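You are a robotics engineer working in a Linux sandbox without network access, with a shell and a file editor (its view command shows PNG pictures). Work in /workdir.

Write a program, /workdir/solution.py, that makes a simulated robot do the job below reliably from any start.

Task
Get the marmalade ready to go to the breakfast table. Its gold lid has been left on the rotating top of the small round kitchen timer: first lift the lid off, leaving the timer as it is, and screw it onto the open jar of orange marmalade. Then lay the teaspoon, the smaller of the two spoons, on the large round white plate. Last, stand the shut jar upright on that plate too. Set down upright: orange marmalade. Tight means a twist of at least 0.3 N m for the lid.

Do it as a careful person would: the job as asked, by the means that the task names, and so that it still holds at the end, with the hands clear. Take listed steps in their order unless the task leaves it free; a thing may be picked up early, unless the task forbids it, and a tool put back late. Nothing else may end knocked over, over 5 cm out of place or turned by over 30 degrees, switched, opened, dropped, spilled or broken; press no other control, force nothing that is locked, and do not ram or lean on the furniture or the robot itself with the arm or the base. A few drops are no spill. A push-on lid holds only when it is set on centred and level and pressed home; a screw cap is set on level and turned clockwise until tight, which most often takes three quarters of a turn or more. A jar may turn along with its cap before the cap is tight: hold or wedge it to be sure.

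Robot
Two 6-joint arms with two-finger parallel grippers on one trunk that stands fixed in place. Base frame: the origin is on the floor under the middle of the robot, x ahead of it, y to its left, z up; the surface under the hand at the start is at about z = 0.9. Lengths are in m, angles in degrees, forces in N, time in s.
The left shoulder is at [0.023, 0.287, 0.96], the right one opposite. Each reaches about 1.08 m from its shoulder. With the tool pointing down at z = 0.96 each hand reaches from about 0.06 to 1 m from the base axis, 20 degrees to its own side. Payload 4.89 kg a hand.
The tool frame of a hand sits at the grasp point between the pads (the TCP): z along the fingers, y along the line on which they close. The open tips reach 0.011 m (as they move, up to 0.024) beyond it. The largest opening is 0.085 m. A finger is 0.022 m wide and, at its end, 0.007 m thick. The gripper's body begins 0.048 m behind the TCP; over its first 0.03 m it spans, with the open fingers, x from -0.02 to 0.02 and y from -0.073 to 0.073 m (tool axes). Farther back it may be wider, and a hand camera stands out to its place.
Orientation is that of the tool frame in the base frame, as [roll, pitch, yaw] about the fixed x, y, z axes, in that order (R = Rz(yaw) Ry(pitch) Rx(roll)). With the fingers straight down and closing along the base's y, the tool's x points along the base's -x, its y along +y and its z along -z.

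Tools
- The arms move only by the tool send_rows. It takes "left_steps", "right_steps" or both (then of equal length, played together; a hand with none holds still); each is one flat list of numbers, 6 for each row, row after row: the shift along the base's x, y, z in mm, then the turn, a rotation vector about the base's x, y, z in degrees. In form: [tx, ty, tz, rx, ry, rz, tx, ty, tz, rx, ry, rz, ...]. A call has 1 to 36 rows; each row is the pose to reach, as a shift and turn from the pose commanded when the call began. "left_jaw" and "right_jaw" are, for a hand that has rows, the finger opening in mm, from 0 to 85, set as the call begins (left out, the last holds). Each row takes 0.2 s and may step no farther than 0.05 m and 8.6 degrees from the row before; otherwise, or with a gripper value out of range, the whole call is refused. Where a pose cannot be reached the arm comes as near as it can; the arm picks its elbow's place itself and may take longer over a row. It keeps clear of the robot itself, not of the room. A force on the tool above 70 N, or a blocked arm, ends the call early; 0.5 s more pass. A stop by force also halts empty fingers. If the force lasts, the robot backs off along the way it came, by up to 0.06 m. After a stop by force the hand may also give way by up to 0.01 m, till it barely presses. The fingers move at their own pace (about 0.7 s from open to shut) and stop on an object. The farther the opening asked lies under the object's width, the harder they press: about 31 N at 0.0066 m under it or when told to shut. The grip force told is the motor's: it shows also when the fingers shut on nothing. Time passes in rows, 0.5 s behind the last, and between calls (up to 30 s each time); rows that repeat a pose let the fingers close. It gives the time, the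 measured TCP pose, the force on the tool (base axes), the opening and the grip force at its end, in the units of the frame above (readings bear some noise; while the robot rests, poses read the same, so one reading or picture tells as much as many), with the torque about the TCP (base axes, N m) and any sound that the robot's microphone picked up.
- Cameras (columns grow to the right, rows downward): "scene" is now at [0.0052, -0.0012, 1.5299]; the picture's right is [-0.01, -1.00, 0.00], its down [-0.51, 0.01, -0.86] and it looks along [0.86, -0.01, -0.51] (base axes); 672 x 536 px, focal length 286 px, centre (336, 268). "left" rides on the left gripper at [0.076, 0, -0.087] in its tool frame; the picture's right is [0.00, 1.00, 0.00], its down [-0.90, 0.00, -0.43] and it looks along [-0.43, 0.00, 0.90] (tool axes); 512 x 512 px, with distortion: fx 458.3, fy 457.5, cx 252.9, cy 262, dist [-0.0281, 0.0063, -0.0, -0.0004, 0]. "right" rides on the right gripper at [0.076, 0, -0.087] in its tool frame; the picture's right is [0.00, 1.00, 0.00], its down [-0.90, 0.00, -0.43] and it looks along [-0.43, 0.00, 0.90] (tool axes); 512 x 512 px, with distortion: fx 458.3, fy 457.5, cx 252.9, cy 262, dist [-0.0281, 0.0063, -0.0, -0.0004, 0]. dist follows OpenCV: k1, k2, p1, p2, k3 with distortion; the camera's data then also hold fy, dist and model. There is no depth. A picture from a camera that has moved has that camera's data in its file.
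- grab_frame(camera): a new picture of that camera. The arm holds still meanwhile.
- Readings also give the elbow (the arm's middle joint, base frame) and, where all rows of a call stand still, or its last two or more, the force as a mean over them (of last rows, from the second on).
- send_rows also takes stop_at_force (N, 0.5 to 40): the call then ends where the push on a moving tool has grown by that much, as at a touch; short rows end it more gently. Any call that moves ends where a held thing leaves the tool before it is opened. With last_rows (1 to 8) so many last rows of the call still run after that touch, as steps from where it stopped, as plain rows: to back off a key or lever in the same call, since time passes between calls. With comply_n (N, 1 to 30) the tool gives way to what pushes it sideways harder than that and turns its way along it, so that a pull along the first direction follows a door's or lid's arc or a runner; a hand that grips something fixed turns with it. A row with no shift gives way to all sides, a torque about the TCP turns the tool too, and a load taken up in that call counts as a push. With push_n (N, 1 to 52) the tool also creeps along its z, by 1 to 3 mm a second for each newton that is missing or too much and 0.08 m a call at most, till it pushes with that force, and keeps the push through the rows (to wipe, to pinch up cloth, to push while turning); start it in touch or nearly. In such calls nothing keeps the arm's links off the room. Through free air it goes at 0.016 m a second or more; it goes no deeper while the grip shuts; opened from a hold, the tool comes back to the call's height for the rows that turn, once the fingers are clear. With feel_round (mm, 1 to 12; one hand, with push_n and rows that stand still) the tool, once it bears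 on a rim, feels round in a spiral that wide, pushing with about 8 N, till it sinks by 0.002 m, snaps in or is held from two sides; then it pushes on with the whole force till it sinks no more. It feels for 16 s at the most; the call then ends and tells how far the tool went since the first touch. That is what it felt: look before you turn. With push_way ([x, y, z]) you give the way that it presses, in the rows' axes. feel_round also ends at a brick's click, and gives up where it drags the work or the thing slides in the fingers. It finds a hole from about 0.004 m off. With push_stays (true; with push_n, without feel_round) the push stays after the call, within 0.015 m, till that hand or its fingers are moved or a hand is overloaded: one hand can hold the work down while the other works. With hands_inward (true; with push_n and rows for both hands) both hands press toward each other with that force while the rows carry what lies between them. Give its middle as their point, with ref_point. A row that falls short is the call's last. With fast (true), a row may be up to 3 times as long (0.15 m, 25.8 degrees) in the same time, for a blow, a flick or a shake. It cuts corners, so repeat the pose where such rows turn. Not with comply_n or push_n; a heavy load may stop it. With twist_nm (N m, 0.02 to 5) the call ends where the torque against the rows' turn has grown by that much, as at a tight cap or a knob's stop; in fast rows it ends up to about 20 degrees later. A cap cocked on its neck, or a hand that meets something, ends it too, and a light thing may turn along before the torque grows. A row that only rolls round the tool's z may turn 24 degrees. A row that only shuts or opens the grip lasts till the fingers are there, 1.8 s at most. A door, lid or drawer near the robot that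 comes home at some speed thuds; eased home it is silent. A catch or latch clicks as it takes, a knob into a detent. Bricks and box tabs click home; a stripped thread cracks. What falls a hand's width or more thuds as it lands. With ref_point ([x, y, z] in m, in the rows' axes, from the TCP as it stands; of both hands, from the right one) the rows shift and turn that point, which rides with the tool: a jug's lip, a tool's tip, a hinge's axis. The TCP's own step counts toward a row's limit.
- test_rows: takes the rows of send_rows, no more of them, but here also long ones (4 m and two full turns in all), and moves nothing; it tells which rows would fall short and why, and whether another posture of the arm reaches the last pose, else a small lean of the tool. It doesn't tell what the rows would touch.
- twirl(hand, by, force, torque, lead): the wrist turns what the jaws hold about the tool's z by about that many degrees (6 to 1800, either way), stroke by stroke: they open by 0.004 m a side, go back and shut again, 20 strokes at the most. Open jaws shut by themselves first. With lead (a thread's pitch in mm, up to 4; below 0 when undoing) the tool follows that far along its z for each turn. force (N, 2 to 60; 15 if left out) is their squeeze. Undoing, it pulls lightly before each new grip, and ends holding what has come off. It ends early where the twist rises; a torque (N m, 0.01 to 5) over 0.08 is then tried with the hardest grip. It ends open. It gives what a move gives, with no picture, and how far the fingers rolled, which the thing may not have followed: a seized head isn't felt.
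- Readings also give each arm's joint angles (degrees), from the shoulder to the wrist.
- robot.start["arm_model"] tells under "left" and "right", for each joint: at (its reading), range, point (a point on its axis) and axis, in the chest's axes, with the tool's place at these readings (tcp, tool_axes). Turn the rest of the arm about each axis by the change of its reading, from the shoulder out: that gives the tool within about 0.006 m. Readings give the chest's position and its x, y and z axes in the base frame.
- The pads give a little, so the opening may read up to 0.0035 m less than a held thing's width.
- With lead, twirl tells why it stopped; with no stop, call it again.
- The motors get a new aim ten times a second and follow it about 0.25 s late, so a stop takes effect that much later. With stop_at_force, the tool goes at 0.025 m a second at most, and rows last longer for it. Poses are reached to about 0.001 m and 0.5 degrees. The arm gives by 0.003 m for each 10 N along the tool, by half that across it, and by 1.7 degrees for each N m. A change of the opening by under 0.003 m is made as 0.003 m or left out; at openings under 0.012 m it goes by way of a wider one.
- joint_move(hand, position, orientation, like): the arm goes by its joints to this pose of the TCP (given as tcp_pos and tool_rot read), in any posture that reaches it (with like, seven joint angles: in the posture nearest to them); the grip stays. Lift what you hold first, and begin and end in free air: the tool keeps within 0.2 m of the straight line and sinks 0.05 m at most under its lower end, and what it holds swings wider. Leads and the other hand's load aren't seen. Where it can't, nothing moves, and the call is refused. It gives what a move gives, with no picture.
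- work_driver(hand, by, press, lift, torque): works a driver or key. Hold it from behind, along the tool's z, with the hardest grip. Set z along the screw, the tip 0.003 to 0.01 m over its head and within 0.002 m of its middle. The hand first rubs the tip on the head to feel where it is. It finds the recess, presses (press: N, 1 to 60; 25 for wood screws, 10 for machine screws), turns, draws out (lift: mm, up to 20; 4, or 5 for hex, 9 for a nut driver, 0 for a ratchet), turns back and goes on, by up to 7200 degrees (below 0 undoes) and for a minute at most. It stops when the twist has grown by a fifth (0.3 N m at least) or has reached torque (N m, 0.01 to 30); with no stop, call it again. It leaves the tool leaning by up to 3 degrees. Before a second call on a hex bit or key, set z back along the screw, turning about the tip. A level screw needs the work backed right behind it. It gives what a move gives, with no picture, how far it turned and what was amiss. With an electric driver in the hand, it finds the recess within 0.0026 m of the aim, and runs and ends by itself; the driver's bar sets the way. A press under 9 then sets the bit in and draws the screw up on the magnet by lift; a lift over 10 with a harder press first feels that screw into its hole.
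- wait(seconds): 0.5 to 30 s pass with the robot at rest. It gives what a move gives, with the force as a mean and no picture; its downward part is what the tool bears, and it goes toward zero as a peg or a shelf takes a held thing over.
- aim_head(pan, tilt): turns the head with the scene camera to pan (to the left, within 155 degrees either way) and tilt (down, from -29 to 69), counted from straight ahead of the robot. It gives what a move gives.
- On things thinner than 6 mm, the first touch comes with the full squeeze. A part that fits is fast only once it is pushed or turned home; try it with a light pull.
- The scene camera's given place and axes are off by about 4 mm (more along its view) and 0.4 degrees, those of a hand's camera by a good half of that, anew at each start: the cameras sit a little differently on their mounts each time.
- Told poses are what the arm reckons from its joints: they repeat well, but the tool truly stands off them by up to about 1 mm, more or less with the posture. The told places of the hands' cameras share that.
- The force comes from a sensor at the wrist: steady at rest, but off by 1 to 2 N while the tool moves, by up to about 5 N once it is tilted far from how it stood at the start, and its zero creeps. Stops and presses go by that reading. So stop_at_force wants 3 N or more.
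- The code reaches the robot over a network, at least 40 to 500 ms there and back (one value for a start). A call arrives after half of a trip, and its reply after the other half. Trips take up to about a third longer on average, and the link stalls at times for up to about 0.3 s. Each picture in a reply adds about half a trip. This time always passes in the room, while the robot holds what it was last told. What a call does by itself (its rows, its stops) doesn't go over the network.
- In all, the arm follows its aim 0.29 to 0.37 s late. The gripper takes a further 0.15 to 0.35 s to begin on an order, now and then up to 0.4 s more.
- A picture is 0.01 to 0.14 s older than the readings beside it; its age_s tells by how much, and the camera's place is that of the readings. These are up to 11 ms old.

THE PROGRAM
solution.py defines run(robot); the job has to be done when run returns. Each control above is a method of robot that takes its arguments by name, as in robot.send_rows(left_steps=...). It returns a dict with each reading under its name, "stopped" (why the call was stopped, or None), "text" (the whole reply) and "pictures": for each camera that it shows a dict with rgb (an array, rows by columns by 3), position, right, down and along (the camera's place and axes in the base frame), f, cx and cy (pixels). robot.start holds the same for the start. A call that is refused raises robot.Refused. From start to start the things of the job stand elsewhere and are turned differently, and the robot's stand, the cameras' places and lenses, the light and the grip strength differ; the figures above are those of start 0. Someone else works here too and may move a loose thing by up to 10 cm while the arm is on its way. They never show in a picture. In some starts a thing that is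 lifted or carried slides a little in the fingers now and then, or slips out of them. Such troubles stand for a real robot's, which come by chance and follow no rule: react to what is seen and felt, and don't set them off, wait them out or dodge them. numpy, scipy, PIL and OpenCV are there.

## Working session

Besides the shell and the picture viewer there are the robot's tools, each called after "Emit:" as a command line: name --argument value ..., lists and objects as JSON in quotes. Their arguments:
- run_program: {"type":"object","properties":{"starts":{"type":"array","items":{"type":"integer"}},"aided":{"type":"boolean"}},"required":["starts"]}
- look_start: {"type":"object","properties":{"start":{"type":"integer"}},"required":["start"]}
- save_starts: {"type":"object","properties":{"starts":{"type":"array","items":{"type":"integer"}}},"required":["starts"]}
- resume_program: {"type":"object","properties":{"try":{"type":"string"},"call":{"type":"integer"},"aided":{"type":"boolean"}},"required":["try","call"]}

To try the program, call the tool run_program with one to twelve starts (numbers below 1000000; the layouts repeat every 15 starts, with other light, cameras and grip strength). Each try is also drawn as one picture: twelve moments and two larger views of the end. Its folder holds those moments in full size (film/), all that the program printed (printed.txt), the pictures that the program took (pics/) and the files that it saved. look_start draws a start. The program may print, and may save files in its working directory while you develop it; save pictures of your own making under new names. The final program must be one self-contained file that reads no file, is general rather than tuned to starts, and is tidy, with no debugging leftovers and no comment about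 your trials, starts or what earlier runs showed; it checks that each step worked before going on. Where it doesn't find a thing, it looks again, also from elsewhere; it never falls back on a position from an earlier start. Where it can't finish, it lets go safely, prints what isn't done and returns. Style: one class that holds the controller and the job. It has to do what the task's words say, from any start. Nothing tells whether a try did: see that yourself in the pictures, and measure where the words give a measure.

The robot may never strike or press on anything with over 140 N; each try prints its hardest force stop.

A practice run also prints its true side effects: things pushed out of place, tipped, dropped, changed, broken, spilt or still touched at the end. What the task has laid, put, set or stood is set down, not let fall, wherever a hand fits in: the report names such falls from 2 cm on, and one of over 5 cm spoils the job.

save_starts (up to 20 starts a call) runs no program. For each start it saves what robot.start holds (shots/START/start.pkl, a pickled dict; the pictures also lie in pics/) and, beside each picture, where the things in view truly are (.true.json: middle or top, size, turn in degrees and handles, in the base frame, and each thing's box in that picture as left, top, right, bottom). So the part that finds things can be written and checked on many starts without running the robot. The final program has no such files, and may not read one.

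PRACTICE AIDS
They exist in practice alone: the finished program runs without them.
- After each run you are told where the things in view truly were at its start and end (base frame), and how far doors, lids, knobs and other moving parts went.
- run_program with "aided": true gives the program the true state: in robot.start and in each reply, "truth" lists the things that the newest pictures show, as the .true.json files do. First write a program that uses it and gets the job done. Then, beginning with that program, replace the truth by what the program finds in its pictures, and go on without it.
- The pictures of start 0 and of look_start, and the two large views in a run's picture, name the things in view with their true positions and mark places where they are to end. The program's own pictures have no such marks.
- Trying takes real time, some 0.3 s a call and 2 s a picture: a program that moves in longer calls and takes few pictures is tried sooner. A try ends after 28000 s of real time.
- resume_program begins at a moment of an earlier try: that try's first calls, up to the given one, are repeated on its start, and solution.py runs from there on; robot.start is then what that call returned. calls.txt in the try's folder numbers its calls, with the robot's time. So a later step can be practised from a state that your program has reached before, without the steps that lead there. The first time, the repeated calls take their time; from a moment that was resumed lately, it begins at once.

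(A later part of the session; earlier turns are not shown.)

Emit:
run_program --starts '[2010,2011,2012,2013,2014,2015,2016,2017,2018,2019,2020,2021]' --aided false

```text
start 2010: the program ran to its end; ended at 347 s after 165 calls; force stops 0; side effects: none; picture: runs/047_start2010/film.png
truly, at the start (base frame, m): orange marmalade jar middle [0.6, -0.013, 0.951], turned 6.0 degrees; teaspoon middle [0.561, -0.205, 0.907], turned -109.0 degrees; dinner plate middle [0.85, -0.04, 0.912], turned -90.0 degrees; kitchen timer middle [0.619, 0.137, 0.917], turned -70.0 degrees; lid middle [0.619, 0.137, 0.964], turned -70.0 degrees; dial middle [0.619, 0.137, 0.948], turned to 0.0 degrees (shut 0.0, open 355.0); cutlery drawer middle [0.709, 0.15, 0.754], slid to 0.0 (shut 0.0, open 0.4); cereal bowl middle [0.915, 0.215, 0.934], turned -90.0 degrees; mug middle [0.84, -0.37, 0.947], turned -125.0 degrees
truly, at the end (base frame, m): orange marmalade jar middle [0.873, -0.019, 0.958], turned 6.0 degrees; teaspoon middle [0.827, -0.072, 0.913], turned 142.0 degrees; dinner plate middle [0.85, -0.04, 0.912], turned -90.0 degrees; kitchen timer middle [0.619, 0.137, 0.917], turned -70.0 degrees; tumbler middle [0.7, -0.57, 0.946], turned -90.0 degrees; dial middle [0.619, 0.137, 0.948], turned to -0.0 degrees (shut 0.0, open 355.0)
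truly, parts that move: dial turns from 0 (shut) to 355 (open) degrees: 0 at the start, 0 to 0 on the way, -0 at the end; cutlery drawer slides from 0 (shut) to 400 (open) mm: 0 at the start, 0 to 0 on the way, 0 at the end; utensil drawer slides from 0 (shut) to 400 (open) mm: 0 at the start, 0 to 0 on the way, 0 at the end; kettle lid turns from 0 (shut) to 82 (open) degrees: -0 at the start, -0 to -0 on the way, -0 at the end; kettle switch turns from 0 (shut) to 14 (open) degrees: 0 at the start, 0 to 0 on the way, 0 at the end; food cupboard door turns from 0 (shut) to 100 (open) degrees: 0 at the start, 0 to 0 on the way, 0 at the end
Done: the jar is shut tight and stands on the plate beside the teaspoon.

start 2011: the program ran to its end; ended at 373 s after 161 calls; force stops 0; side effects: none; picture: runs/047_start2011/film.png
truly, at the start (base frame, m): orange marmalade jar middle [0.596, 0.056, 0.951], turned -51.0 degrees; teaspoon middle [0.609, -0.226, 0.907], turned -115.0 degrees; dinner plate middle [0.807, 0.04, 0.912], turned 90.0 degrees; kitchen timer middle [0.659, 0.302, 0.917], turned -100.0 degrees; lid middle [0.659, 0.302, 0.964], turned -100.0 degrees; dial middle [0.659, 0.302, 0.948], turned to 0.0 degrees (shut 0.0, open 355.0); cereal bowl middle [0.865, 0.315, 0.934], turned -90.0 degrees; spoon middle [0.805, 0.435, 0.909], turned -16.0 degrees; cutlery drawer middle [0.659, 0.25, 0.754], slid to 0.0 (shut 0.0, open 0.4); fork middle [0.825, 0.525, 0.911], turned 18.0 degrees
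truly, at the end (base frame, m): orange marmalade jar middle [0.824, 0.061, 0.958], turned -52.0 degrees; teaspoon middle [0.781, 0.008, 0.913], turned -40.0 degrees; dinner plate middle [0.807, 0.04, 0.912], turned 90.0 degrees; kitchen timer middle [0.66, 0.302, 0.917], turned -100.0 degrees; tumbler middle [0.65, -0.47, 0.946], turned -90.0 degrees; dial middle [0.66, 0.302, 0.948], turned to 0.0 degrees (shut 0.0, open 355.0); dish brush middle [0.78, -0.5, 0.92], turned -82.0 degrees
truly, parts that move: dial turns from 0 (shut) to 355 (open) degrees: 0 at the start, 0 to 0 on the way, 0 at the end; cutlery drawer slides from 0 (shut) to 400 (open) mm: 0 at the start, 0 to 0 on the way, 0 at the end; kettle switch turns from 0 (shut) to 14 (open) degrees: 0 at the start, 0 to 0 on the way, 0 at the end; utensil drawer slides from 0 (shut) to 400 (open) mm: 0 at the start, 0 to 0 on the way, 0 at the end; kettle lid turns from 0 (shut) to 82 (open) degrees: -0 at the start, -0 to -0 on the way, -0 at the end; food cupboard door turns from 0 (shut) to 100 (open) degrees: 0 at the start, 0 to 0 on the way, 0 at the end
Done: the jar is shut tight and stands on the plate beside the teaspoon.

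start 2012: the program ran to its end; ended at 462 s after 186 calls; force stops 0; side effects: none; picture: runs/047_start2012/film.png
truly, at the start (base frame, m): orange marmalade jar middle [0.576, -0.028, 0.951], turned -76.0 degrees; teaspoon middle [0.632, -0.275, 0.907], turned -179.0 degrees; dinner plate middle [0.85, 0.01, 0.912], turned -90.0 degrees; kitchen timer middle [0.709, 0.227, 0.917], turned 62.0 degrees; lid middle [0.709, 0.227, 0.964], turned 62.0 degrees; dial middle [0.709, 0.227, 0.948], turned to 0.0 degrees (shut 0.0, open 355.0); mug middle [0.84, -0.32, 0.947], turned -125.0 degrees; tumbler middle [0.7, -0.52, 0.946], turned -90.0 degrees
truly, at the end (base frame, m): orange marmalade jar middle [0.875, 0.025, 0.958], turned -71.0 degrees; teaspoon middle [0.818, -0.018, 0.913], turned -51.0 degrees; dinner plate middle [0.85, 0.01, 0.912], turned -90.0 degrees; kitchen timer middle [0.709, 0.227, 0.917], turned 62.0 degrees; tumbler middle [0.7, -0.52, 0.946], turned -90.0 degrees; dial middle [0.709, 0.227, 0.948], turned to 0.1 degrees (shut 0.0, open 355.0)
truly, parts that move: dial turns from 0 (shut) to 355 (open) degrees: 0 at the start, 0 to 0.1 on the way, 0.1 at the end; cutlery drawer slides from 0 (shut) to 400 (open) mm: 0 at the start, 0 to 0 on the way, 0 at the end; utensil drawer slides from 0 (shut) to 400 (open) mm: 0 at the start, 0 to 0 on the way, 0 at the end; kettle lid turns from 0 (shut) to 82 (open) degrees: -0 at the start, -0 to -0 on the way, -0 at the end; kettle switch turns from 0 (shut) to 14 (open) degrees: 0 at the start, 0 to 0 on the way, 0 at the end; food cupboard door turns from 0 (shut) to 100 (open) degrees: 0 at the start, 0 to 0 on the way, 0 at the end
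Done: the jar is shut tight and stands on the plate beside the teaspoon.

start 2013: the program ran to its end; ended at 342 s after 162 calls; force stops 0; side effects: none; picture: runs/047_start2013/film.png
truly, at the start (base frame, m): orange marmalade jar middle [0.555, -0.029, 0.951], turned 153.0 degrees; teaspoon middle [0.597, -0.22, 0.907], turned 46.0 degrees; dinner plate middle [0.8, 0.01, 0.912], turned -90.0 degrees; kitchen timer middle [0.54, 0.231, 0.917], turned -23.0 degrees; lid middle [0.54, 0.231, 0.964], turned -23.0 degrees; dial middle [0.54, 0.231, 0.948], turned to 0.0 degrees (shut 0.0, open 355.0); mug middle [0.79, -0.32, 0.947], turned -125.0 degrees; tumbler middle [0.65, -0.52, 0.946], turned -90.0 degrees; cereal bowl middle [0.865, 0.265, 0.934], turned -90.0 degrees; cutlery drawer middle [0.659, 0.2, 0.754], slid to 0.0 (shut 0.0, open 0.4); spoon middle [0.805, 0.385, 0.909], turned -16.0 degrees
truly, at the end (base frame, m): orange marmalade jar middle [0.817, 0.029, 0.958], turned 153.0 degrees; teaspoon middle [0.773, -0.026, 0.913], turned -41.0 degrees; dinner plate middle [0.8, 0.01, 0.912], turned -90.0 degrees; kitchen timer middle [0.54, 0.231, 0.917], turned -23.0 degrees; tumbler middle [0.65, -0.52, 0.946], turned -90.0 degrees; dial middle [0.54, 0.231, 0.948], turned to 0.0 degrees (shut 0.0, open 355.0); dish brush middle [0.78, -0.55, 0.92], turned -82.0 degrees
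truly, parts that move: dial turns from 0 (shut) to 355 (open) degrees: 0 at the start, 0 to 0 on the way, 0 at the end; cutlery drawer slides from 0 (shut) to 400 (open) mm: 0 at the start, 0 to 0 on the way, 0 at the end; kettle switch turns from 0 (shut) to 14 (open) degrees: 0 at the start, 0 to 0 on the way, 0 at the end; utensil drawer slides from 0 (shut) to 400 (open) mm: 0 at the start, 0 to 0 on the way, 0 at the end; kettle lid turns from 0 (shut) to 82 (open) degrees: -0 at the start, -0 to -0 on the way, -0 at the end; food cupboard door turns from 0 (shut) to 100 (open) degrees: 0 at the start, 0 to 0 on the way, 0 at the end
Done: the jar is shut tight and stands on the plate beside the teaspoon.

start 2014: the program ran to its end; ended at 442 s after 165 calls; force stops 0; side effects: none; picture: runs/047_start2014/film.png
truly, at the start (base frame, m): orange marmalade jar middle [0.594, -0.023, 0.951], turned 14.0 degrees; teaspoon middle [0.57, -0.265, 0.907], turned 134.0 degrees; dinner plate middle [0.85, -0.04, 0.912], turned -90.0 degrees; kitchen timer middle [0.675, 0.235, 0.917], turned 143.0 degrees; lid middle [0.675, 0.235, 0.964], turned 143.0 degrees; dial middle [0.675, 0.235, 0.948], turned to 0.0 degrees (shut 0.0, open 355.0); mug middle [0.84, -0.37, 0.947], turned -125.0 degrees; cutlery drawer middle [0.709, 0.15, 0.754], slid to 0.0 (shut 0.0, open 0.4); cereal bowl middle [0.915, 0.215, 0.934], turned -90.0 degrees; tumbler middle [0.7, -0.57, 0.946], turned -90.0 degrees
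truly, at the end (base frame, m): orange marmalade jar middle [0.872, -0.02, 0.958], turned 16.0 degrees; teaspoon middle [0.821, -0.07, 0.913], turned 137.0 degrees; dinner plate middle [0.85, -0.04, 0.912], turned -90.0 degrees; kitchen timer middle [0.675, 0.235, 0.917], turned 143.0 degrees; tumbler middle [0.7, -0.57, 0.946], turned -90.0 degrees; dial middle [0.675, 0.235, 0.948], turned to 0.0 degrees (shut 0.0, open 355.0)
truly, parts that move: dial turns from 0 (shut) to 355 (open) degrees: 0 at the start, 0 to 0 on the way, 0 at the end; cutlery drawer slides from 0 (shut) to 400 (open) mm: 0 at the start, 0 to 0 on the way, 0 at the end; utensil drawer slides from 0 (shut) to 400 (open) mm: 0 at the start, 0 to 0 on the way, 0 at the end; kettle lid turns from 0 (shut) to 82 (open) degrees: -0 at the start, -0 to -0 on the way, -0 at the end; kettle switch turns from 0 (shut) to 14 (open) degrees: 0 at the start, 0 to 0 on the way, 0 at the end; food cupboard door turns from 0 (shut) to 100 (open) degrees: 0 at the start, 0 to 0 on the way, 0 at the end
Done: the jar is shut tight and stands on the plate beside the teaspoon.

start 2015: the program ran to its end; ended at 572 s after 238 calls; force stops 0; side effects: none; picture: runs/047_start2015/film.png
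truly, at the start (base frame, m): orange marmalade jar middle [0.484, -0.084, 0.951], turned -122.0 degrees; teaspoon middle [0.566, -0.103, 0.907], turned -90.0 degrees; dinner plate middle [0.75, -0.04, 0.912], turned -90.0 degrees; kitchen timer middle [0.493, 0.117, 0.917], turned -146.0 degrees; lid middle [0.493, 0.117, 0.964], turned -146.0 degrees; dial middle [0.493, 0.117, 0.948], turned to 0.0 degrees (shut 0.0, open 355.0); mug middle [0.74, -0.37, 0.947], turned -125.0 degrees; cereal bowl middle [0.815, 0.215, 0.934], turned -90.0 degrees; spoon middle [0.755, 0.335, 0.909], turned -16.0 degrees; cutlery drawer middle [0.609, 0.15, 0.754], slid to 0.0 (shut 0.0, open 0.4); tumbler middle [0.6, -0.57, 0.946], turned -90.0 degrees; kettle switch middle [0.903, -0.326, 0.938], turned to 0.0 degrees (shut 0.0, open 14.0); fork middle [0.775, 0.425, 0.911], turned 18.0 degrees
truly, at the end (base frame, m): orange marmalade jar middle [0.774, -0.021, 0.958], turned -115.0 degrees; teaspoon middle [0.726, -0.075, 0.914], turned 144.0 degrees; dinner plate middle [0.75, -0.04, 0.912], turned -90.0 degrees; kitchen timer middle [0.493, 0.117, 0.917], turned -146.0 degrees; tumbler middle [0.6, -0.57, 0.946], turned -90.0 degrees; mug middle [0.74, -0.37, 0.947], turned -125.0 degrees; milk pan middle [0.76, 0.62, 0.949], turned 90.0 degrees; dish brush middle [0.73, -0.6, 0.92], turned -82.0 degrees; dial middle [0.493, 0.117, 0.948], turned to 0.1 degrees (shut 0.0, open 355.0)
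truly, parts that move: dial turns from 0 (shut) to 355 (open) degrees: 0 at the start, 0 to 0.1 on the way, 0.1 at the end; cutlery drawer slides from 0 (shut) to 400 (open) mm: 0 at the start, 0 to 0 on the way, 0 at the end; kettle switch turns from 0 (shut) to 14 (open) degrees: 0 at the start, 0 to 0 on the way, 0 at the end; utensil drawer slides from 0 (shut) to 400 (open) mm: 0 at the start, 0 to 0 on the way, 0 at the end; kettle lid turns from 0 (shut) to 82 (open) degrees: -0 at the start, -0 to -0 on the way, -0 at the end
Done: the jar is shut tight and stands on the plate beside the teaspoon.

start 2016: the program ran to its end; ended at 463 s after 208 calls; force stops 0; side effects: none; picture: runs/047_start2016/film.png
truly, at the start (base frame, m): orange marmalade jar middle [0.572, 0.012, 0.951], turned -131.0 degrees; teaspoon middle [0.646, -0.27, 0.907], turned 118.0 degrees; dinner plate middle [0.85, 0.01, 0.912], turned -90.0 degrees; kitchen timer middle [0.719, 0.273, 0.917], turned -65.0 degrees; lid middle [0.719, 0.273, 0.964], turned -65.0 degrees; dial middle [0.719, 0.273, 0.948], turned to 0.0 degrees (shut 0.0, open 355.0); mug middle [0.84, -0.32, 0.947], turned -125.0 degrees; tumbler middle [0.7, -0.52, 0.946], turned -90.0 degrees
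truly, at the end (base frame, m): orange marmalade jar middle [0.87, 0.031, 0.958], turned -132.0 degrees; teaspoon middle [0.824, -0.023, 0.913], turned 143.0 degrees; dinner plate middle [0.85, 0.01, 0.912], turned -90.0 degrees; kitchen timer middle [0.72, 0.273, 0.917], turned -64.0 degrees; tumbler middle [0.7, -0.52, 0.946], turned -90.0 degrees; dial middle [0.72, 0.273, 0.948], turned to 0.0 degrees (shut 0.0, open 355.0)
truly, parts that move: dial turns from 0 (shut) to 355 (open) degrees: 0 at the start, 0 to 0 on the way, 0 at the end; cutlery drawer slides from 0 (shut) to 400 (open) mm: 0 at the start, 0 to 0 on the way, 0 at the end; utensil drawer slides from 0 (shut) to 400 (open) mm: 0 at the start, 0 to 0 on the way, 0 at the end; kettle lid turns from 0 (shut) to 82 (open) degrees: -0 at the start, -0 to -0 on the way, -0 at the end; kettle switch turns from 0 (shut) to 14 (open) degrees: 0 at the start, 0 to 0 on the way, 0 at the end; food cupboard door turns from 0 (shut) to 100 (open) degrees: 0 at the start, 0 to 0 on the way, 0 at the end
Done: the jar is shut tight and stands on the plate beside the teaspoon.

start 2017: the program ran to its end; ended at 374 s after 181 calls; force stops 0; side effects: none; picture: runs/047_start2017/film.png
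truly, at the start (base frame, m): orange marmalade jar middle [0.471, 0.079, 0.951], turned 73.0 degrees; teaspoon middle [0.481, -0.085, 0.907], turned 40.0 degrees; dinner plate middle [0.717, -0.017, 0.912], turned 87.0 degrees; kitchen timer middle [0.609, 0.324, 0.917], turned 61.0 degrees; lid middle [0.609, 0.324, 0.964], turned 60.0 degrees; dial middle [0.609, 0.324, 0.948], turned to 0.0 degrees (shut 0.0, open 355.0); cereal bowl middle [0.815, 0.315, 0.934], turned -90.0 degrees; spoon middle [0.755, 0.435, 0.909], turned -16.0 degrees; cutlery drawer middle [0.609, 0.25, 0.754], slid to 0.0 (shut 0.0, open 0.4); mug middle [0.74, -0.27, 0.947], turned -125.0 degrees; fork middle [0.775, 0.525, 0.911], turned 18.0 degrees; tumbler middle [0.6, -0.47, 0.946], turned -90.0 degrees
truly, at the end (base frame, m): orange marmalade jar middle [0.734, 0.002, 0.958], turned 73.0 degrees; teaspoon middle [0.692, -0.055, 0.913], turned -39.0 degrees; dinner plate middle [0.717, -0.017, 0.912], turned 87.0 degrees; kitchen timer middle [0.61, 0.324, 0.917], turned 61.0 degrees; tumbler middle [0.6, -0.47, 0.946], turned -90.0 degrees; dial middle [0.61, 0.324, 0.948], turned to -0.0 degrees (shut 0.0, open 355.0); dish brush middle [0.73, -0.5, 0.92], turned -82.0 degrees; spoon middle [0.755, 0.435, 0.909], turned -16.0 degrees; mug middle [0.74, -0.27, 0.947], turned -125.0 degrees; milk pan middle [0.76, 0.72, 0.949], turned 90.0 degrees
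truly, parts that move: dial turns from 0 (shut) to 355 (open) degrees: 0 at the start, 0 to 0 on the way, -0 at the end; cutlery drawer slides from 0 (shut) to 400 (open) mm: 0 at the start, 0 to 0 on the way, 0 at the end; utensil drawer slides from 0 (shut) to 400 (open) mm: 0 at the start, 0 to 0 on the way, 0 at the end; kettle lid turns from 0 (shut) to 82 (open) degrees: -0 at the start, -0 to -0 on the way, -0 at the end; kettle switch turns from 0 (shut) to 14 (open) degrees: 0 at the start, 0 to 0 on the way, 0 at the end
Done: the jar is shut tight and stands on the plate beside the teaspoon.

start 2018: the program ran to its end; ended at 425 s after 182 calls; force stops 0; side effects: none; picture: runs/047_start2018/film.png
truly, at the start (base frame, m): orange marmalade jar middle [0.585, 0.029, 0.951], turned -118.0 degrees; teaspoon middle [0.697, -0.206, 0.907], turned 119.0 degrees; dinner plate middle [0.85, 0.06, 0.912], turned -90.0 degrees; kitchen timer middle [0.756, 0.274, 0.917], turned 95.0 degrees; lid middle [0.756, 0.274, 0.964], turned 95.0 degrees; tumbler middle [0.7, -0.47, 0.946], turned -90.0 degrees; dial middle [0.756, 0.274, 0.948], turned to 0.0 degrees (shut 0.0, open 355.0); mug middle [0.84, -0.27, 0.947], turned -125.0 degrees
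truly, at the end (base frame, m): orange marmalade jar middle [0.868, 0.084, 0.958], turned -120.0 degrees; teaspoon middle [0.824, 0.027, 0.913], turned 143.0 degrees; dinner plate middle [0.85, 0.06, 0.912], turned -90.0 degrees; kitchen timer middle [0.756, 0.274, 0.917], turned 95.0 degrees; tumbler middle [0.7, -0.47, 0.946], turned -90.0 degrees; dial middle [0.756, 0.274, 0.948], turned to 0.0 degrees (shut 0.0, open 355.0)
truly, parts that move: dial turns from 0 (shut) to 355 (open) degrees: 0 at the start, 0 to 0 on the way, 0 at the end; cutlery drawer slides from 0 (shut) to 400 (open) mm: 0 at the start, 0 to 0 on the way, 0 at the end; kettle switch turns from 0 (shut) to 14 (open) degrees: 0 at the start, 0 to 0 on the way, 0 at the end; utensil drawer slides from 0 (shut) to 400 (open) mm: 0 at the start, 0 to 0 on the way, 0 at the end; kettle lid turns from 0 (shut) to 82 (open) degrees: -0 at the start, -0 to -0 on the way, -0 at the end
Done: the jar is shut tight and stands on the plate beside the teaspoon.

start 2019: the program ran to its end; ended at 428 s after 181 calls; force stops 0; side effects: none; picture: runs/047_start2019/film.png
truly, at the start (base frame, m): orange marmalade jar middle [0.545, 0.013, 0.951], turned -72.0 degrees; teaspoon middle [0.538, -0.17, 0.907], turned -80.0 degrees; dinner plate middle [0.788, -0.048, 0.912], turned 5.0 degrees; kitchen timer middle [0.68, 0.225, 0.917], turned 75.0 degrees; lid middle [0.68, 0.225, 0.964], turned 75.0 degrees; dial middle [0.68, 0.225, 0.948], turned to 0.0 degrees (shut 0.0, open 355.0); cereal bowl middle [0.865, 0.265, 0.934], turned -90.0 degrees; cutlery drawer middle [0.659, 0.2, 0.754], slid to 0.0 (shut 0.0, open 0.4); mug middle [0.79, -0.32, 0.947], turned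 -125.0 degrees; tumbler middle [0.65, -0.52, 0.946], turned -90.0 degrees; spoon middle [0.805, 0.385, 0.909], turned -16.0 degrees
truly, at the end (base frame, m): orange marmalade jar middle [0.802, -0.03, 0.958], turned -71.0 degrees; teaspoon middle [0.76, -0.094, 0.918], turned 139.0 degrees; dinner plate middle [0.788, -0.048, 0.912], turned 5.0 degrees; kitchen timer middle [0.68, 0.225, 0.917], turned 75.0 degrees; tumbler middle [0.65, -0.52, 0.946], turned -90.0 degrees; dial middle [0.68, 0.225, 0.948], turned to 0.0 degrees (shut 0.0, open 355.0); dish brush middle [0.78, -0.55, 0.92], turned -82.0 degrees
truly, parts that move: dial turns from 0 (shut) to 355 (open) degrees: 0 at the start, 0 to 0 on the way, 0 at the end; cutlery drawer slides from 0 (shut) to 400 (open) mm: 0 at the start, 0 to 0 on the way, 0 at the end; utensil drawer slides from 0 (shut) to 400 (open) mm: 0 at the start, 0 to 0 on the way, 0 at the end; kettle lid turns from 0 (shut) to 82 (open) degrees: -0 at the start, -0 to -0 on the way, -0 at the end; kettle switch turns from 0 (shut) to 14 (open) degrees: 0 at the start, 0 to 0 on the way, 0 at the end; food cupboard door turns from 0 (shut) to 100 (open) degrees: 0 at the start, 0 to 0 on the way, 0 at the end
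Done: the jar is shut tight and stands on the plate beside the teaspoon.

start 2020: the program ran to its end; ended at 351 s after 163 calls; force stops 0; side effects: none; picture: runs/047_start2020/film.png
truly, at the start (base frame, m): orange marmalade jar middle [0.499, 0.128, 0.951], turned 5.0 degrees; teaspoon middle [0.45, -0.196, 0.907], turned -69.0 degrees; dinner plate middle [0.75, 0.06, 0.912], turned -90.0 degrees; kitchen timer middle [0.44, 0.299, 0.917], turned -82.0 degrees; lid middle [0.44, 0.299, 0.964], turned -82.0 degrees; dial middle [0.44, 0.299, 0.948], turned to 0.0 degrees (shut 0.0, open 355.0); cereal bowl middle [0.815, 0.315, 0.934], turned -90.0 degrees; spoon middle [0.755, 0.435, 0.909], turned -16.0 degrees; fork middle [0.775, 0.525, 0.911], turned 18.0 degrees; cutlery drawer middle [0.609, 0.25, 0.754], slid to 0.0 (shut 0.0, open 0.4); mug middle [0.74, -0.27, 0.947], turned -125.0 degrees; milk pan middle [0.76, 0.72, 0.949], turned 90.0 degrees
truly, at the end (base frame, m): orange marmalade jar middle [0.768, 0.079, 0.958], turned 5.0 degrees; teaspoon middle [0.724, 0.023, 0.913], turned -40.0 degrees; dinner plate middle [0.75, 0.06, 0.912], turned -90.0 degrees; kitchen timer middle [0.439, 0.299, 0.917], turned -82.0 degrees; dial middle [0.439, 0.299, 0.948], turned to 0.1 degrees (shut 0.0, open 355.0); tumbler middle [0.6, -0.47, 0.946], turned -90.0 degrees; dish brush middle [0.73, -0.5, 0.92], turned -82.0 degrees; spoon middle [0.755, 0.435, 0.909], turned -16.0 degrees; milk pan middle [0.76, 0.72, 0.949], turned 90.0 degrees; mug middle [0.74, -0.27, 0.947], turned -125.0 degrees
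truly, parts that move: dial turns from 0 (shut) to 355 (open) degrees: 0 at the start, 0 to 0.1 on the way, 0.1 at the end; cutlery drawer slides from 0 (shut) to 400 (open) mm: 0 at the start, 0 to 0 on the way, 0 at the end; utensil drawer slides from 0 (shut) to 400 (open) mm: 0 at the start, 0 to 0 on the way, 0 at the end; kettle lid turns from 0 (shut) to 82 (open) degrees: -0 at the start, -0 to -0 on the way, -0 at the end; kettle switch turns from 0 (shut) to 14 (open) degrees: 0 at the start, 0 to 0 on the way, 0 at the end; food cupboard door turns from 0 (shut) to 100 (open) degrees: 0 at the start, 0 to 0 on the way, 0 at the end
Done: the jar is shut tight and stands on the plate beside the teaspoon.

start 2021: the program ran to its end; ended at 399 s after 163 calls; force stops 0; side effects: none; picture: runs/047_start2021/film.png
truly, at the start (base frame, m): orange marmalade jar middle [0.577, 0.009, 0.951], turned -8.0 degrees; teaspoon middle [0.556, -0.243, 0.907], turned 75.0 degrees; dinner plate middle [0.8, 0.01, 0.912], turned -90.0 degrees; kitchen timer middle [0.493, 0.21, 0.917], turned -141.0 degrees; lid middle [0.493, 0.21, 0.964], turned -141.0 degrees; dial middle [0.493, 0.21, 0.948], turned to 0.0 degrees (shut 0.0, open 355.0); mug middle [0.79, -0.32, 0.947], turned -125.0 degrees; tumbler middle [0.65, -0.52, 0.946], turned -90.0 degrees
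truly, at the end (base frame, m): orange marmalade jar middle [0.818, 0.031, 0.958], turned -8.0 degrees; teaspoon middle [0.772, -0.025, 0.913], turned -44.0 degrees; dinner plate middle [0.8, 0.01, 0.912], turned -90.0 degrees; kitchen timer middle [0.493, 0.21, 0.917], turned -141.0 degrees; tumbler middle [0.65, -0.52, 0.946], turned -90.0 degrees; dial middle [0.493, 0.21, 0.948], turned to 0.0 degrees (shut 0.0, open 355.0); dish brush middle [0.78, -0.55, 0.92], turned -82.0 degrees
truly, parts that move: dial turns from 0 (shut) to 355 (open) degrees: 0 at the start, 0 to 0 on the way, 0 at the end; cutlery drawer slides from 0 (shut) to 400 (open) mm: 0 at the start, 0 to 0 on the way, 0 at the end; kettle switch turns from 0 (shut) to 14 (open) degrees: 0 at the start, 0 to 0 on the way, 0 at the end; utensil drawer slides from 0 (shut) to 400 (open) mm: 0 at the start, 0 to 0 on the way, 0 at the end; kettle lid turns from 0 (shut) to 82 (open) degrees: -0 at the start, -0 to -0 on the way, -0 at the end; food cupboard door turns from 0 (shut) to 100 (open) degrees: 0 at the start, 0 to 0 on the way, 0 at the end
Done: the jar is shut tight and stands on the plate beside the teaspoon.
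```

```bash
cd /workdir && sed -n 330,700p solution.py
```

```text
    return top if score > 0.5 else None


def spot_mouth(pic, near, span):
    place = find_discs(pic, orangeness(pic), JAR_RADIUS, COUNTER + 0.055, near, span)[0]
    top = fit_mouth(pic, at(place, COUNTER + OPEN_HEIGHT))
    return None if top is None else on_level(pic, top, COUNTER + OPEN_HEIGHT)


def spot_lid(pic, near, span):
    place = find_discs(pic, goldness(pic), LID_RADIUS, COUNTER + 0.07, near, span)[0]
    return fit_lid(pic, at(place, COUNTER + 0.07), COUNTER + np.arange(LID_HEIGHT, 0.135, 0.019))


def spot_plate(pic, near, span):
    white, level = whiteness(pic), COUNTER + PLATE_HEIGHT
    fits = [fit_arcs(pic, [(white, PLATE_RADIUS, 0, 0, 359)], at(place, level), 0.05, 0.0008, 0)
            for place in [near] + find_discs(pic, white, PLATE_RADIUS, level, near, span)]
    centre, score = max(fits, key=lambda fit: fit[1])
    return centre[:2] if score > 0.18 else None


def spoon_masks(step, slack, slant):
    """The handle and the bowl of a spoon that points to the last row, each as a list of masks.

    The masks come in pairs, a part and its surroundings, and the end comes first.
    The slant of the view bends the spoon's image sideways.
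    """
    cut = round(0.062 / step)
    u, v = np.moveaxis(grid(0.088, step)[:, cut:-cut], -1, 0)
    v = v - slant * np.interp(u, [-0.07, -0.04, 0.02, 0.045], [-0.007, -0.006, 0.004, 0.002])
    off_bowl = (np.hypot((u - 0.046) / 0.023, v / 0.0145) - 1) * 0.017
    off_handle = np.maximum(abs(v) - np.interp(u, [-0.068, 0.02], [0.0042, 0.0025]), abs(u + 0.02) - 0.048)
    gap = np.minimum(off_bowl, off_handle) - slack
    inside, around = np.clip(0.5 - gap / slack, 0, 1), (gap > slack) & (gap < slack + 0.007)
    handle = [inside * (u < -0.048), (u < -0.07 - 2 * slack) & (abs(v) < 0.006)]
    bowl = [inside * (u > 0.05), around & (u > 0.069)]
    for side in (v > 0, v < 0):
        bowl += [inside * (side & (u > 0.024)), around & side & (u > 0.024)]
        for middle in (-0.053, -0.023, 0.007):
            zone = abs(u - middle) < 0.015
            handle += [inside * zone, around & side & zone]
    return [[np.float32(mask / mask.sum()) for mask in masks] for masks in (handle, bowl)]


def contrasts(slopes, masks):
    """How much more texture each part has than its surroundings, at every shift of the masks.

    Texture is the mean size of the slopes less the size of their mean, so a mere step has none.
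    """
    fields = np.nan_to_num(np.linalg.norm(slopes, axis=0), nan=0.17), *np.nan_to_num(slopes)
    halved = [cv2.resize(np.float32(f), None, fx=0.5, fy=0.5, interpolation=cv2.INTER_AREA) for f in fields]
    size, *mean = np.array([[cv2.matchTemplate(f, mask, cv2.TM_CCORR) for mask in masks] for f in halved])
    texture = size - np.linalg.norm(mean, axis=0) + 0.03
    return np.log(texture[::2] / texture[1::2])


def match_spoon(pic, middle, span, step, headings, plate):
    """Matches (score, middle, heading of the bowl) of the teaspoon's shape, best first.

    Every part of a shiny spoon stands out, and unlike larger cutlery it ends where the masks end.
    The plate's rim is left out.
    """
    ray = at(middle, SPOON_LEVEL) - pic["position"]
    pixel = np.linalg.norm(ray) / pic["f"]
    image = blur(np.log(pic["rgb"].mean(2) + 20), max(0.7, 0.4 * step / pixel))
    slack = max(0.0015, step, pixel)
    counts = 2 * (np.array(spoon_masks(step, slack, 0)[0][0].shape) + 2 * round(span / step))
    ticks = [(np.arange(count) - (count - 1) / 2) * step / 2 for count in counts]
    offsets = np.stack(np.meshgrid(*ticks, indexing="ij"), -1)
    matches = []
    for heading in headings:
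        axes = unit(np.array([heading, heading + 90]))
        places = at(middle + offsets @ axes, SPOON_LEVEL)
        from_plate = np.linalg.norm(on_level(pic, places, COUNTER + PLATE_HEIGHT)[..., :2] - plate, axis=-1)
        gain = 4 * max(pixel, 0.001) / step * (abs(from_plate - PLATE_RADIUS) > 0.005)
        slopes = np.clip(gain * np.gradient(sample(pic, image, places)), -0.35, 0.35)
        handle_masks, bowl_masks = spoon_masks(step, slack, ray[:2] @ axes[1] / abs(ray[2]))
        handle, bowl = contrasts(slopes[1:], handle_masks), contrasts(slopes, bowl_masks)
        ranked = np.sort(np.vstack([handle, bowl]), 0)
        scores = (ranked.mean(0) + ranked[:2].mean(0) + (handle[0] + bowl[0]) / 2) / 3
        matches += [(float(scores[top]), middle + grid(span, step)[top] @ axes, float(heading))
                    for top in peaks(scores, 15, 2)]
    return sorted(matches, key=lambda match: -match[0])


def find_spoons(pic, middle, span, plate, count):
    """The best matches of the teaspoon's shape at different places in the right hand's area, best first."""
    found = []
    for _, place, heading in match_spoon(pic, middle, span, 0.003, range(0, 360, 5), plate):
        if len(found) < count and in_area("right", place) and all(apart(place, m[1]) > 0.05 for m in found):
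            found.append(match_spoon(pic, place, 0.008, 0.0012, heading + np.arange(-4, 5), plate)[0])
    return sorted(found, key=lambda match: -match[0])


def spot_spoon(pic, near, span, plate, least):
    """The teaspoon's middle and the heading of its bowl, as (x, y, heading), or None."""
    found = find_spoons(pic, near, span, plate, 3)
    return next((np.append(middle, heading) for score, middle, heading in found if score > least), None)


def spoon_ends(spoon):
    half = SPOON_LENGTH / 2 * unit(spoon[2])
    return spoon[:2] - half, spoon[:2] + half


# ---------------------------------------------------------------- the controller and the job

class MarmaladeJob:
    def __init__(self, robot):
        self.robot = robot
        self.now = dict(robot.start)
        self.aim = {hand: self.pose(hand) for hand in ARM_BASE}
        self.camera_shift = {hand: np.zeros(3) for hand in ARM_BASE}
        self.held = {}  # hand: (thing, least width of a good grip, opening that lets it go)
        self.last_seen = {}
        self.timer = self.mouth = self.plate = self.plate_from_head = self.spoon = None
        self.lid_turn = 0.0
        self.blocked_grips = 0
        self.plate_play = 0.04  # how far the plate may still be nudged
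        self.spoon_slipped = self.jar_set_down = False

    def run(self):
        steps = [("the lid is not screwed onto the jar", self.shut_jar),
                 ("the teaspoon is not on the plate", self.lay_spoon),
                 ("the jar is not standing on the plate beside the teaspoon", self.stand_jar)]
        try:
            self.now.update(self.robot.aim_head(pan=0, tilt=42))
            while steps:
                steps[0][1]()
                steps.pop(0)
            print("Done: the jar is shut tight and stands on the plate beside the teaspoon.")
        except (RuntimeError, self.robot.Refused) as trouble:
            print(f"Not done: {'; '.join(text for text, _ in steps)} ({trouble}).")
        for hand in ARM_BASE:
            self.let_go(hand)
        for hand in ARM_BASE:
            self.park(hand)

    # Moving

    def pose(self, hand):
        rotation = Rotation.from_euler("xyz", self.now[f"{hand}_tool_rot"], degrees=True)
        return np.array(self.now[f"{hand}_tcp_pos"]), rotation.as_matrix()

    def send(self, hand, rows, jaw=None, **options):
        """Play rows; tells whether they were stopped or fell short."""
        if jaw is not None:
            options[f"{hand}_jaw"] = jaw
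        self.now.update(self.robot.send_rows(**{f"{hand}_steps": np.ravel(rows).tolist()}, **options))
        position, rotation = self.aim[hand]
        self.aim[hand] = position + rows[-1][:3] / 1000, turn(rows[-1][3:]) @ rotation
        halted = bool(self.now["stopped"]) or "short by" in self.now["text"]
        if halted or "push_n" in options:
            self.aim[hand] = self.pose(hand)
        return halted

    def move(self, hand, position, rotation=None, jaw=None, step=0.03, **options):
        """Go straight to a pose, turning the way that the wrist allows; tells whether it was halted."""
        start, first = self.aim[hand]
        joints = self.now[f"{hand}_joint angles"]
        wound = np.sign(ARM_BASE[hand][1]) * (joints[6] - joints[0])
        yaw = wound + wrap(yaw_of(first) - wound)
        spin = 0.0 if rotation is None else yaw_of(rotation) - yaw
        tilt = turn(-yaw * UP) @ first
        swing = np.zeros(3)
        if rotation is not None:
            swing = Rotation.from_matrix(turn(-(yaw + spin) * UP) @ rotation @ tilt.T).as_rotvec(degrees=True)
        sweep = abs(spin) + np.linalg.norm(swing)
        count = int(np.ceil(max(1, np.linalg.norm(position - start) / step, sweep / 8)))
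        way = [(start + (position - start) * t, turn((yaw + spin * t) * UP) @ turn(swing * t) @ tilt)
               for t in np.minimum(np.arange(1, count + 3) / count, 1)]
        batch = 36 if sweep < 170 else 21
        for index in range(0, len(way), batch):
            here, facing = self.aim[hand]
            rows = [np.append(1000 * (p - here), Rotation.from_matrix(r @ facing.T).as_rotvec(degrees=True))
                    for p, r in way[index:index + batch]]
            if self.send(hand, rows, jaw, **options):
                return True
        return False

    def travel(self, hand, position, rotation, jaw=85):
        """Move through free air, by way of the parking place if the straight way is out of reach."""
        if self.move(hand, position, rotation, jaw) and not self.now["stopped"]:
            self.park(hand)
            self.move(hand, position, rotation, jaw)

    def creep(self, hand, position, rotation=None, force=5):
        """Move slowly, and stop at a touch."""
        return self.move(hand, position, rotation, step=0.005, stop_at_force=force)

    def lower(self, hand, z, force):
        """Go down gently, as far as this height at most; tells whether something was touched."""
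        return self.move(hand, at(self.aim[hand][0][:2], z), step=0.002, stop_at_force=force)

    def park(self, hand):
        position = np.array([0.42, 0.48 * np.sign(ARM_BASE[hand][1]), COUNTER + 0.25])
        if np.linalg.norm(position - self.aim[hand][0]) > 0.005:
            self.move(hand, position, downward(0), jaw=85)

    def grip(self, hand, thing, least, most, jaw=0):
        """Shut the fingers; tells whether they found something between these widths."""
        self.held[hand] = thing, least, min(85, round(1000 * self.now[f"{hand}_grip_width"]))
        self.send(hand, [np.zeros(6)], jaw)
        return least < self.now[f"{hand}_grip_width"] < most

    def holds(self, hand):
        return hand in self.held and self.now[f"{hand}_grip_width"] > self.held[hand][1]

    def release(self, hand):
        thing, _, opening = self.held.pop(hand)
        self.last_seen[thing] = self.pose(hand)[0][:2]
        self.send(hand, [np.zeros(6)], opening)

    def let_go(self, hand):
        """Set down whatever the hand still holds, and draw the hand clear."""
        if self.holds(hand):
            self.lower(hand, COUNTER + 0.015, 7 if self.held[hand][0] == "jar" else 4)
        if hand in self.held:
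            self.release(hand)
        position, rotation = self.aim[hand]
        if position[2] < CLEAR - 0.002:
            self.move(hand, position - 0.075 * rotation[:, 2], step=0.015)
        if self.aim[hand][0][2] < CLEAR - 0.002:
            self.move(hand, *steepest_pose(hand, at(self.aim[hand][0][:2], CLEAR), yaw_of(rotation)))

    def persist(self, step, hand, trouble):
        """Repeat a step, which looks afresh each time, until it reports that its goal holds."""
        for _ in range(TRIES):
            if step():
                return
            self.let_go(hand)
            self.park(hand)
        raise RuntimeError(trouble)

    # Looking

    def snap(self, camera):
        self.now.update(self.robot.grab_frame(camera=camera))
        pic = dict(self.now["pictures"][camera])
        pic["position"] = np.array(pic["position"], float)
        if camera in ARM_BASE:
            pic["position"] += self.pose(camera)[1] @ self.camera_shift[camera]
        return pic

    def overview(self):
        """A picture from the head, with the free hands out of the way."""
        for hand in ARM_BASE:
            if hand not in self.held:
                self.park(hand)
        return self.snap("scene")

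    def look(self, hand, place, side):
        """A hand's picture of the counter round a place, with the hand turned to a side."""
        own = np.sign(ARM_BASE[hand][1])
        place = np.array([place[0], own * max(own * place[1], -CROSSING)])
        yaw = bearing(place - ARM_BASE[hand]) + side
        self.travel(hand, *steepest_pose(hand, at(place, COUNTER), yaw, HAND_CAMERA + 0.39 * SIGHT))
        return self.snap(hand)

    def search(self, hand, thing, spot, suggest=None):
        """Look where the thing was last, where the head suggests, then all over the counter."""
        def places():
            if thing in self.last_seen:
                yield self.last_seen[thing]
            suggested = suggest(self.overview()) if suggest else []
            yield from (place for place in suggested + SWEEP if in_area(hand, place))

        for side in (0, 60, -60):
            for place in places():
                found = spot(self.look(hand, place, side), place, 0.14)
                if found is not None and apart(found, place) > 0.06:  # make sure from straight ahead
                    found = spot(self.look(hand, found[:2], side), found[:2], 0.04)
                if found is not None:
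                    self.last_seen[thing] = found[:2]
                    return found
        raise RuntimeError(f"the {thing} was not found")

    def find_lid(self):
        return self.search("left", "lid", spot_lid,
                           lambda pic: find_discs(pic, goldness(pic), LID_RADIUS, COUNTER + 0.08))

    def find_spoon(self, hand):
        """Find the teaspoon; a fair match will do only after many looks have shown no good one."""
        least = chain([GOOD_MATCH] * 12, repeat(FAIR_MATCH))
        self.spoon = self.search(
            hand, "teaspoon", lambda *view: spot_spoon(*view, self.plate, next(least)),
            lambda pic: [middle for _, middle, _ in find_spoons(pic, WORK_AREA, 0.36, self.plate, 5)])

    def find_plate(self, hand):
        """Measure the plate with a hand's camera, and note where the head sees it at that time."""
        for _ in range(TRIES):
            self.plate_from_head = spot_plate(self.overview(), WORK_AREA, 0.4)
            if self.plate_from_head is not None:
                self.last_seen["plate"] = self.plate_from_head
            self.plate = self.search(hand, "plate", spot_plate)
            if not self.plate_moved():
                return

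    def plate_moved(self):
        """Whether the head, looking past the arm, sees the plate elsewhere; if so, follow it."""
        before = self.plate_from_head
        seen = None if before is None else spot_plate(self.snap("scene"), before, 0.14)
        if seen is None or apart(seen, before) < 0.011:
            return False
        self.plate_from_head, self.plate = seen, self.plate + seen - before
        return True

    def pinpoint(self, fit, top, calibrate=False):
        """Measure a round top from three sides; None if the views disagree.

        The views give its height as well or, where that is known, the camera's offset on its mount.
        """
        terms, marks = [], []
        for yaw in (-90, 0, 90):
            height = max(0.075, CLEAR - 0.015 - top[2])
            self.move("left", *steepest_pose("left", top, yaw, [0, 0, height]), jaw=85)
            pic = self.snap("left")
            found = fit(pic, top)
            if found is None:
                return None
            ray = found - pic["position"]
            terms.append(np.c_[np.eye(2), -(self.pose("left")[1][:2, :2] if calibrate else ray[:2] / ray[2])])
            marks.append(on_level(pic, found, top[2])[:2])
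        terms, marks = np.vstack(terms), np.hstack(marks)
        x, y, *rest = solution = np.linalg.lstsq(terms, marks, rcond=None)[0]
        if abs(terms @ solution - marks).max() > 0.002:
            return None
        if not calibrate:
            return np.array([x, y, top[2] + rest[0]])
        if np.linalg.norm(rest) > 0.01:
            return None
        self.camera_shift["left"][:2] += rest
        return np.array([x, y, top[2]])

    def still_there(self, fit, top, tolerance=0.004):
        """Whether the left hand's camera sees a round top where it was."""
        pic = self.snap("left")
        found = fit(pic, top)
        return found is not None and apart(on_level(pic, found, top[2]), top) < tolerance

    # The lid

    def shut_jar(self):
        self.persist(self.hold_jar, "right", "the jar could not be held")
        self.persist(lambda: self.set_lid_on() and self.tighten_lid(), "left", "the lid would not go on")
        self.let_go("left")
        self.release("right")
        self.let_go("right")

    def hold_jar(self):
        """Take the open jar low on its body with the right hand, while the left camera watches."""
        mouth = self.search("left", "jar", spot_mouth,
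                            lambda pic: find_discs(pic, orangeness(pic), JAR_RADIUS, COUNTER + 0.06))
        mouth = self.pinpoint(fit_mouth, mouth, calibrate=True)
        if mouth is None:
            return False
        self.move("left", *steepest_pose("left", mouth, 0, [0, 0, 0.09]))
        # The hand comes in square to the plane of its arm, which keeps the forearm off the counter.
        grip, heading = at(mouth[:2], COUNTER + 0.038), 90.0
        for _ in range(8):
            rotation = downward(heading - 180, 77, heading)
            heading += (arm_pan("right", grip, rotation) + 91 - heading) / 2
        grip -= 0.001 * rotation[:, 2]
        before = grip - 0.075 * rotation[:, 2]
        self.move("right", at(before[:2], CLEAR), rotation, jaw=85)
        if self.creep("right", before) or not self.still_there(fit_mouth, mouth):
            return False
        if self.creep("right", grip) or not self.still_there(fit_mouth, mouth):
            return False
        if not self.grip("right", "jar", 0.067, 0.076):
```

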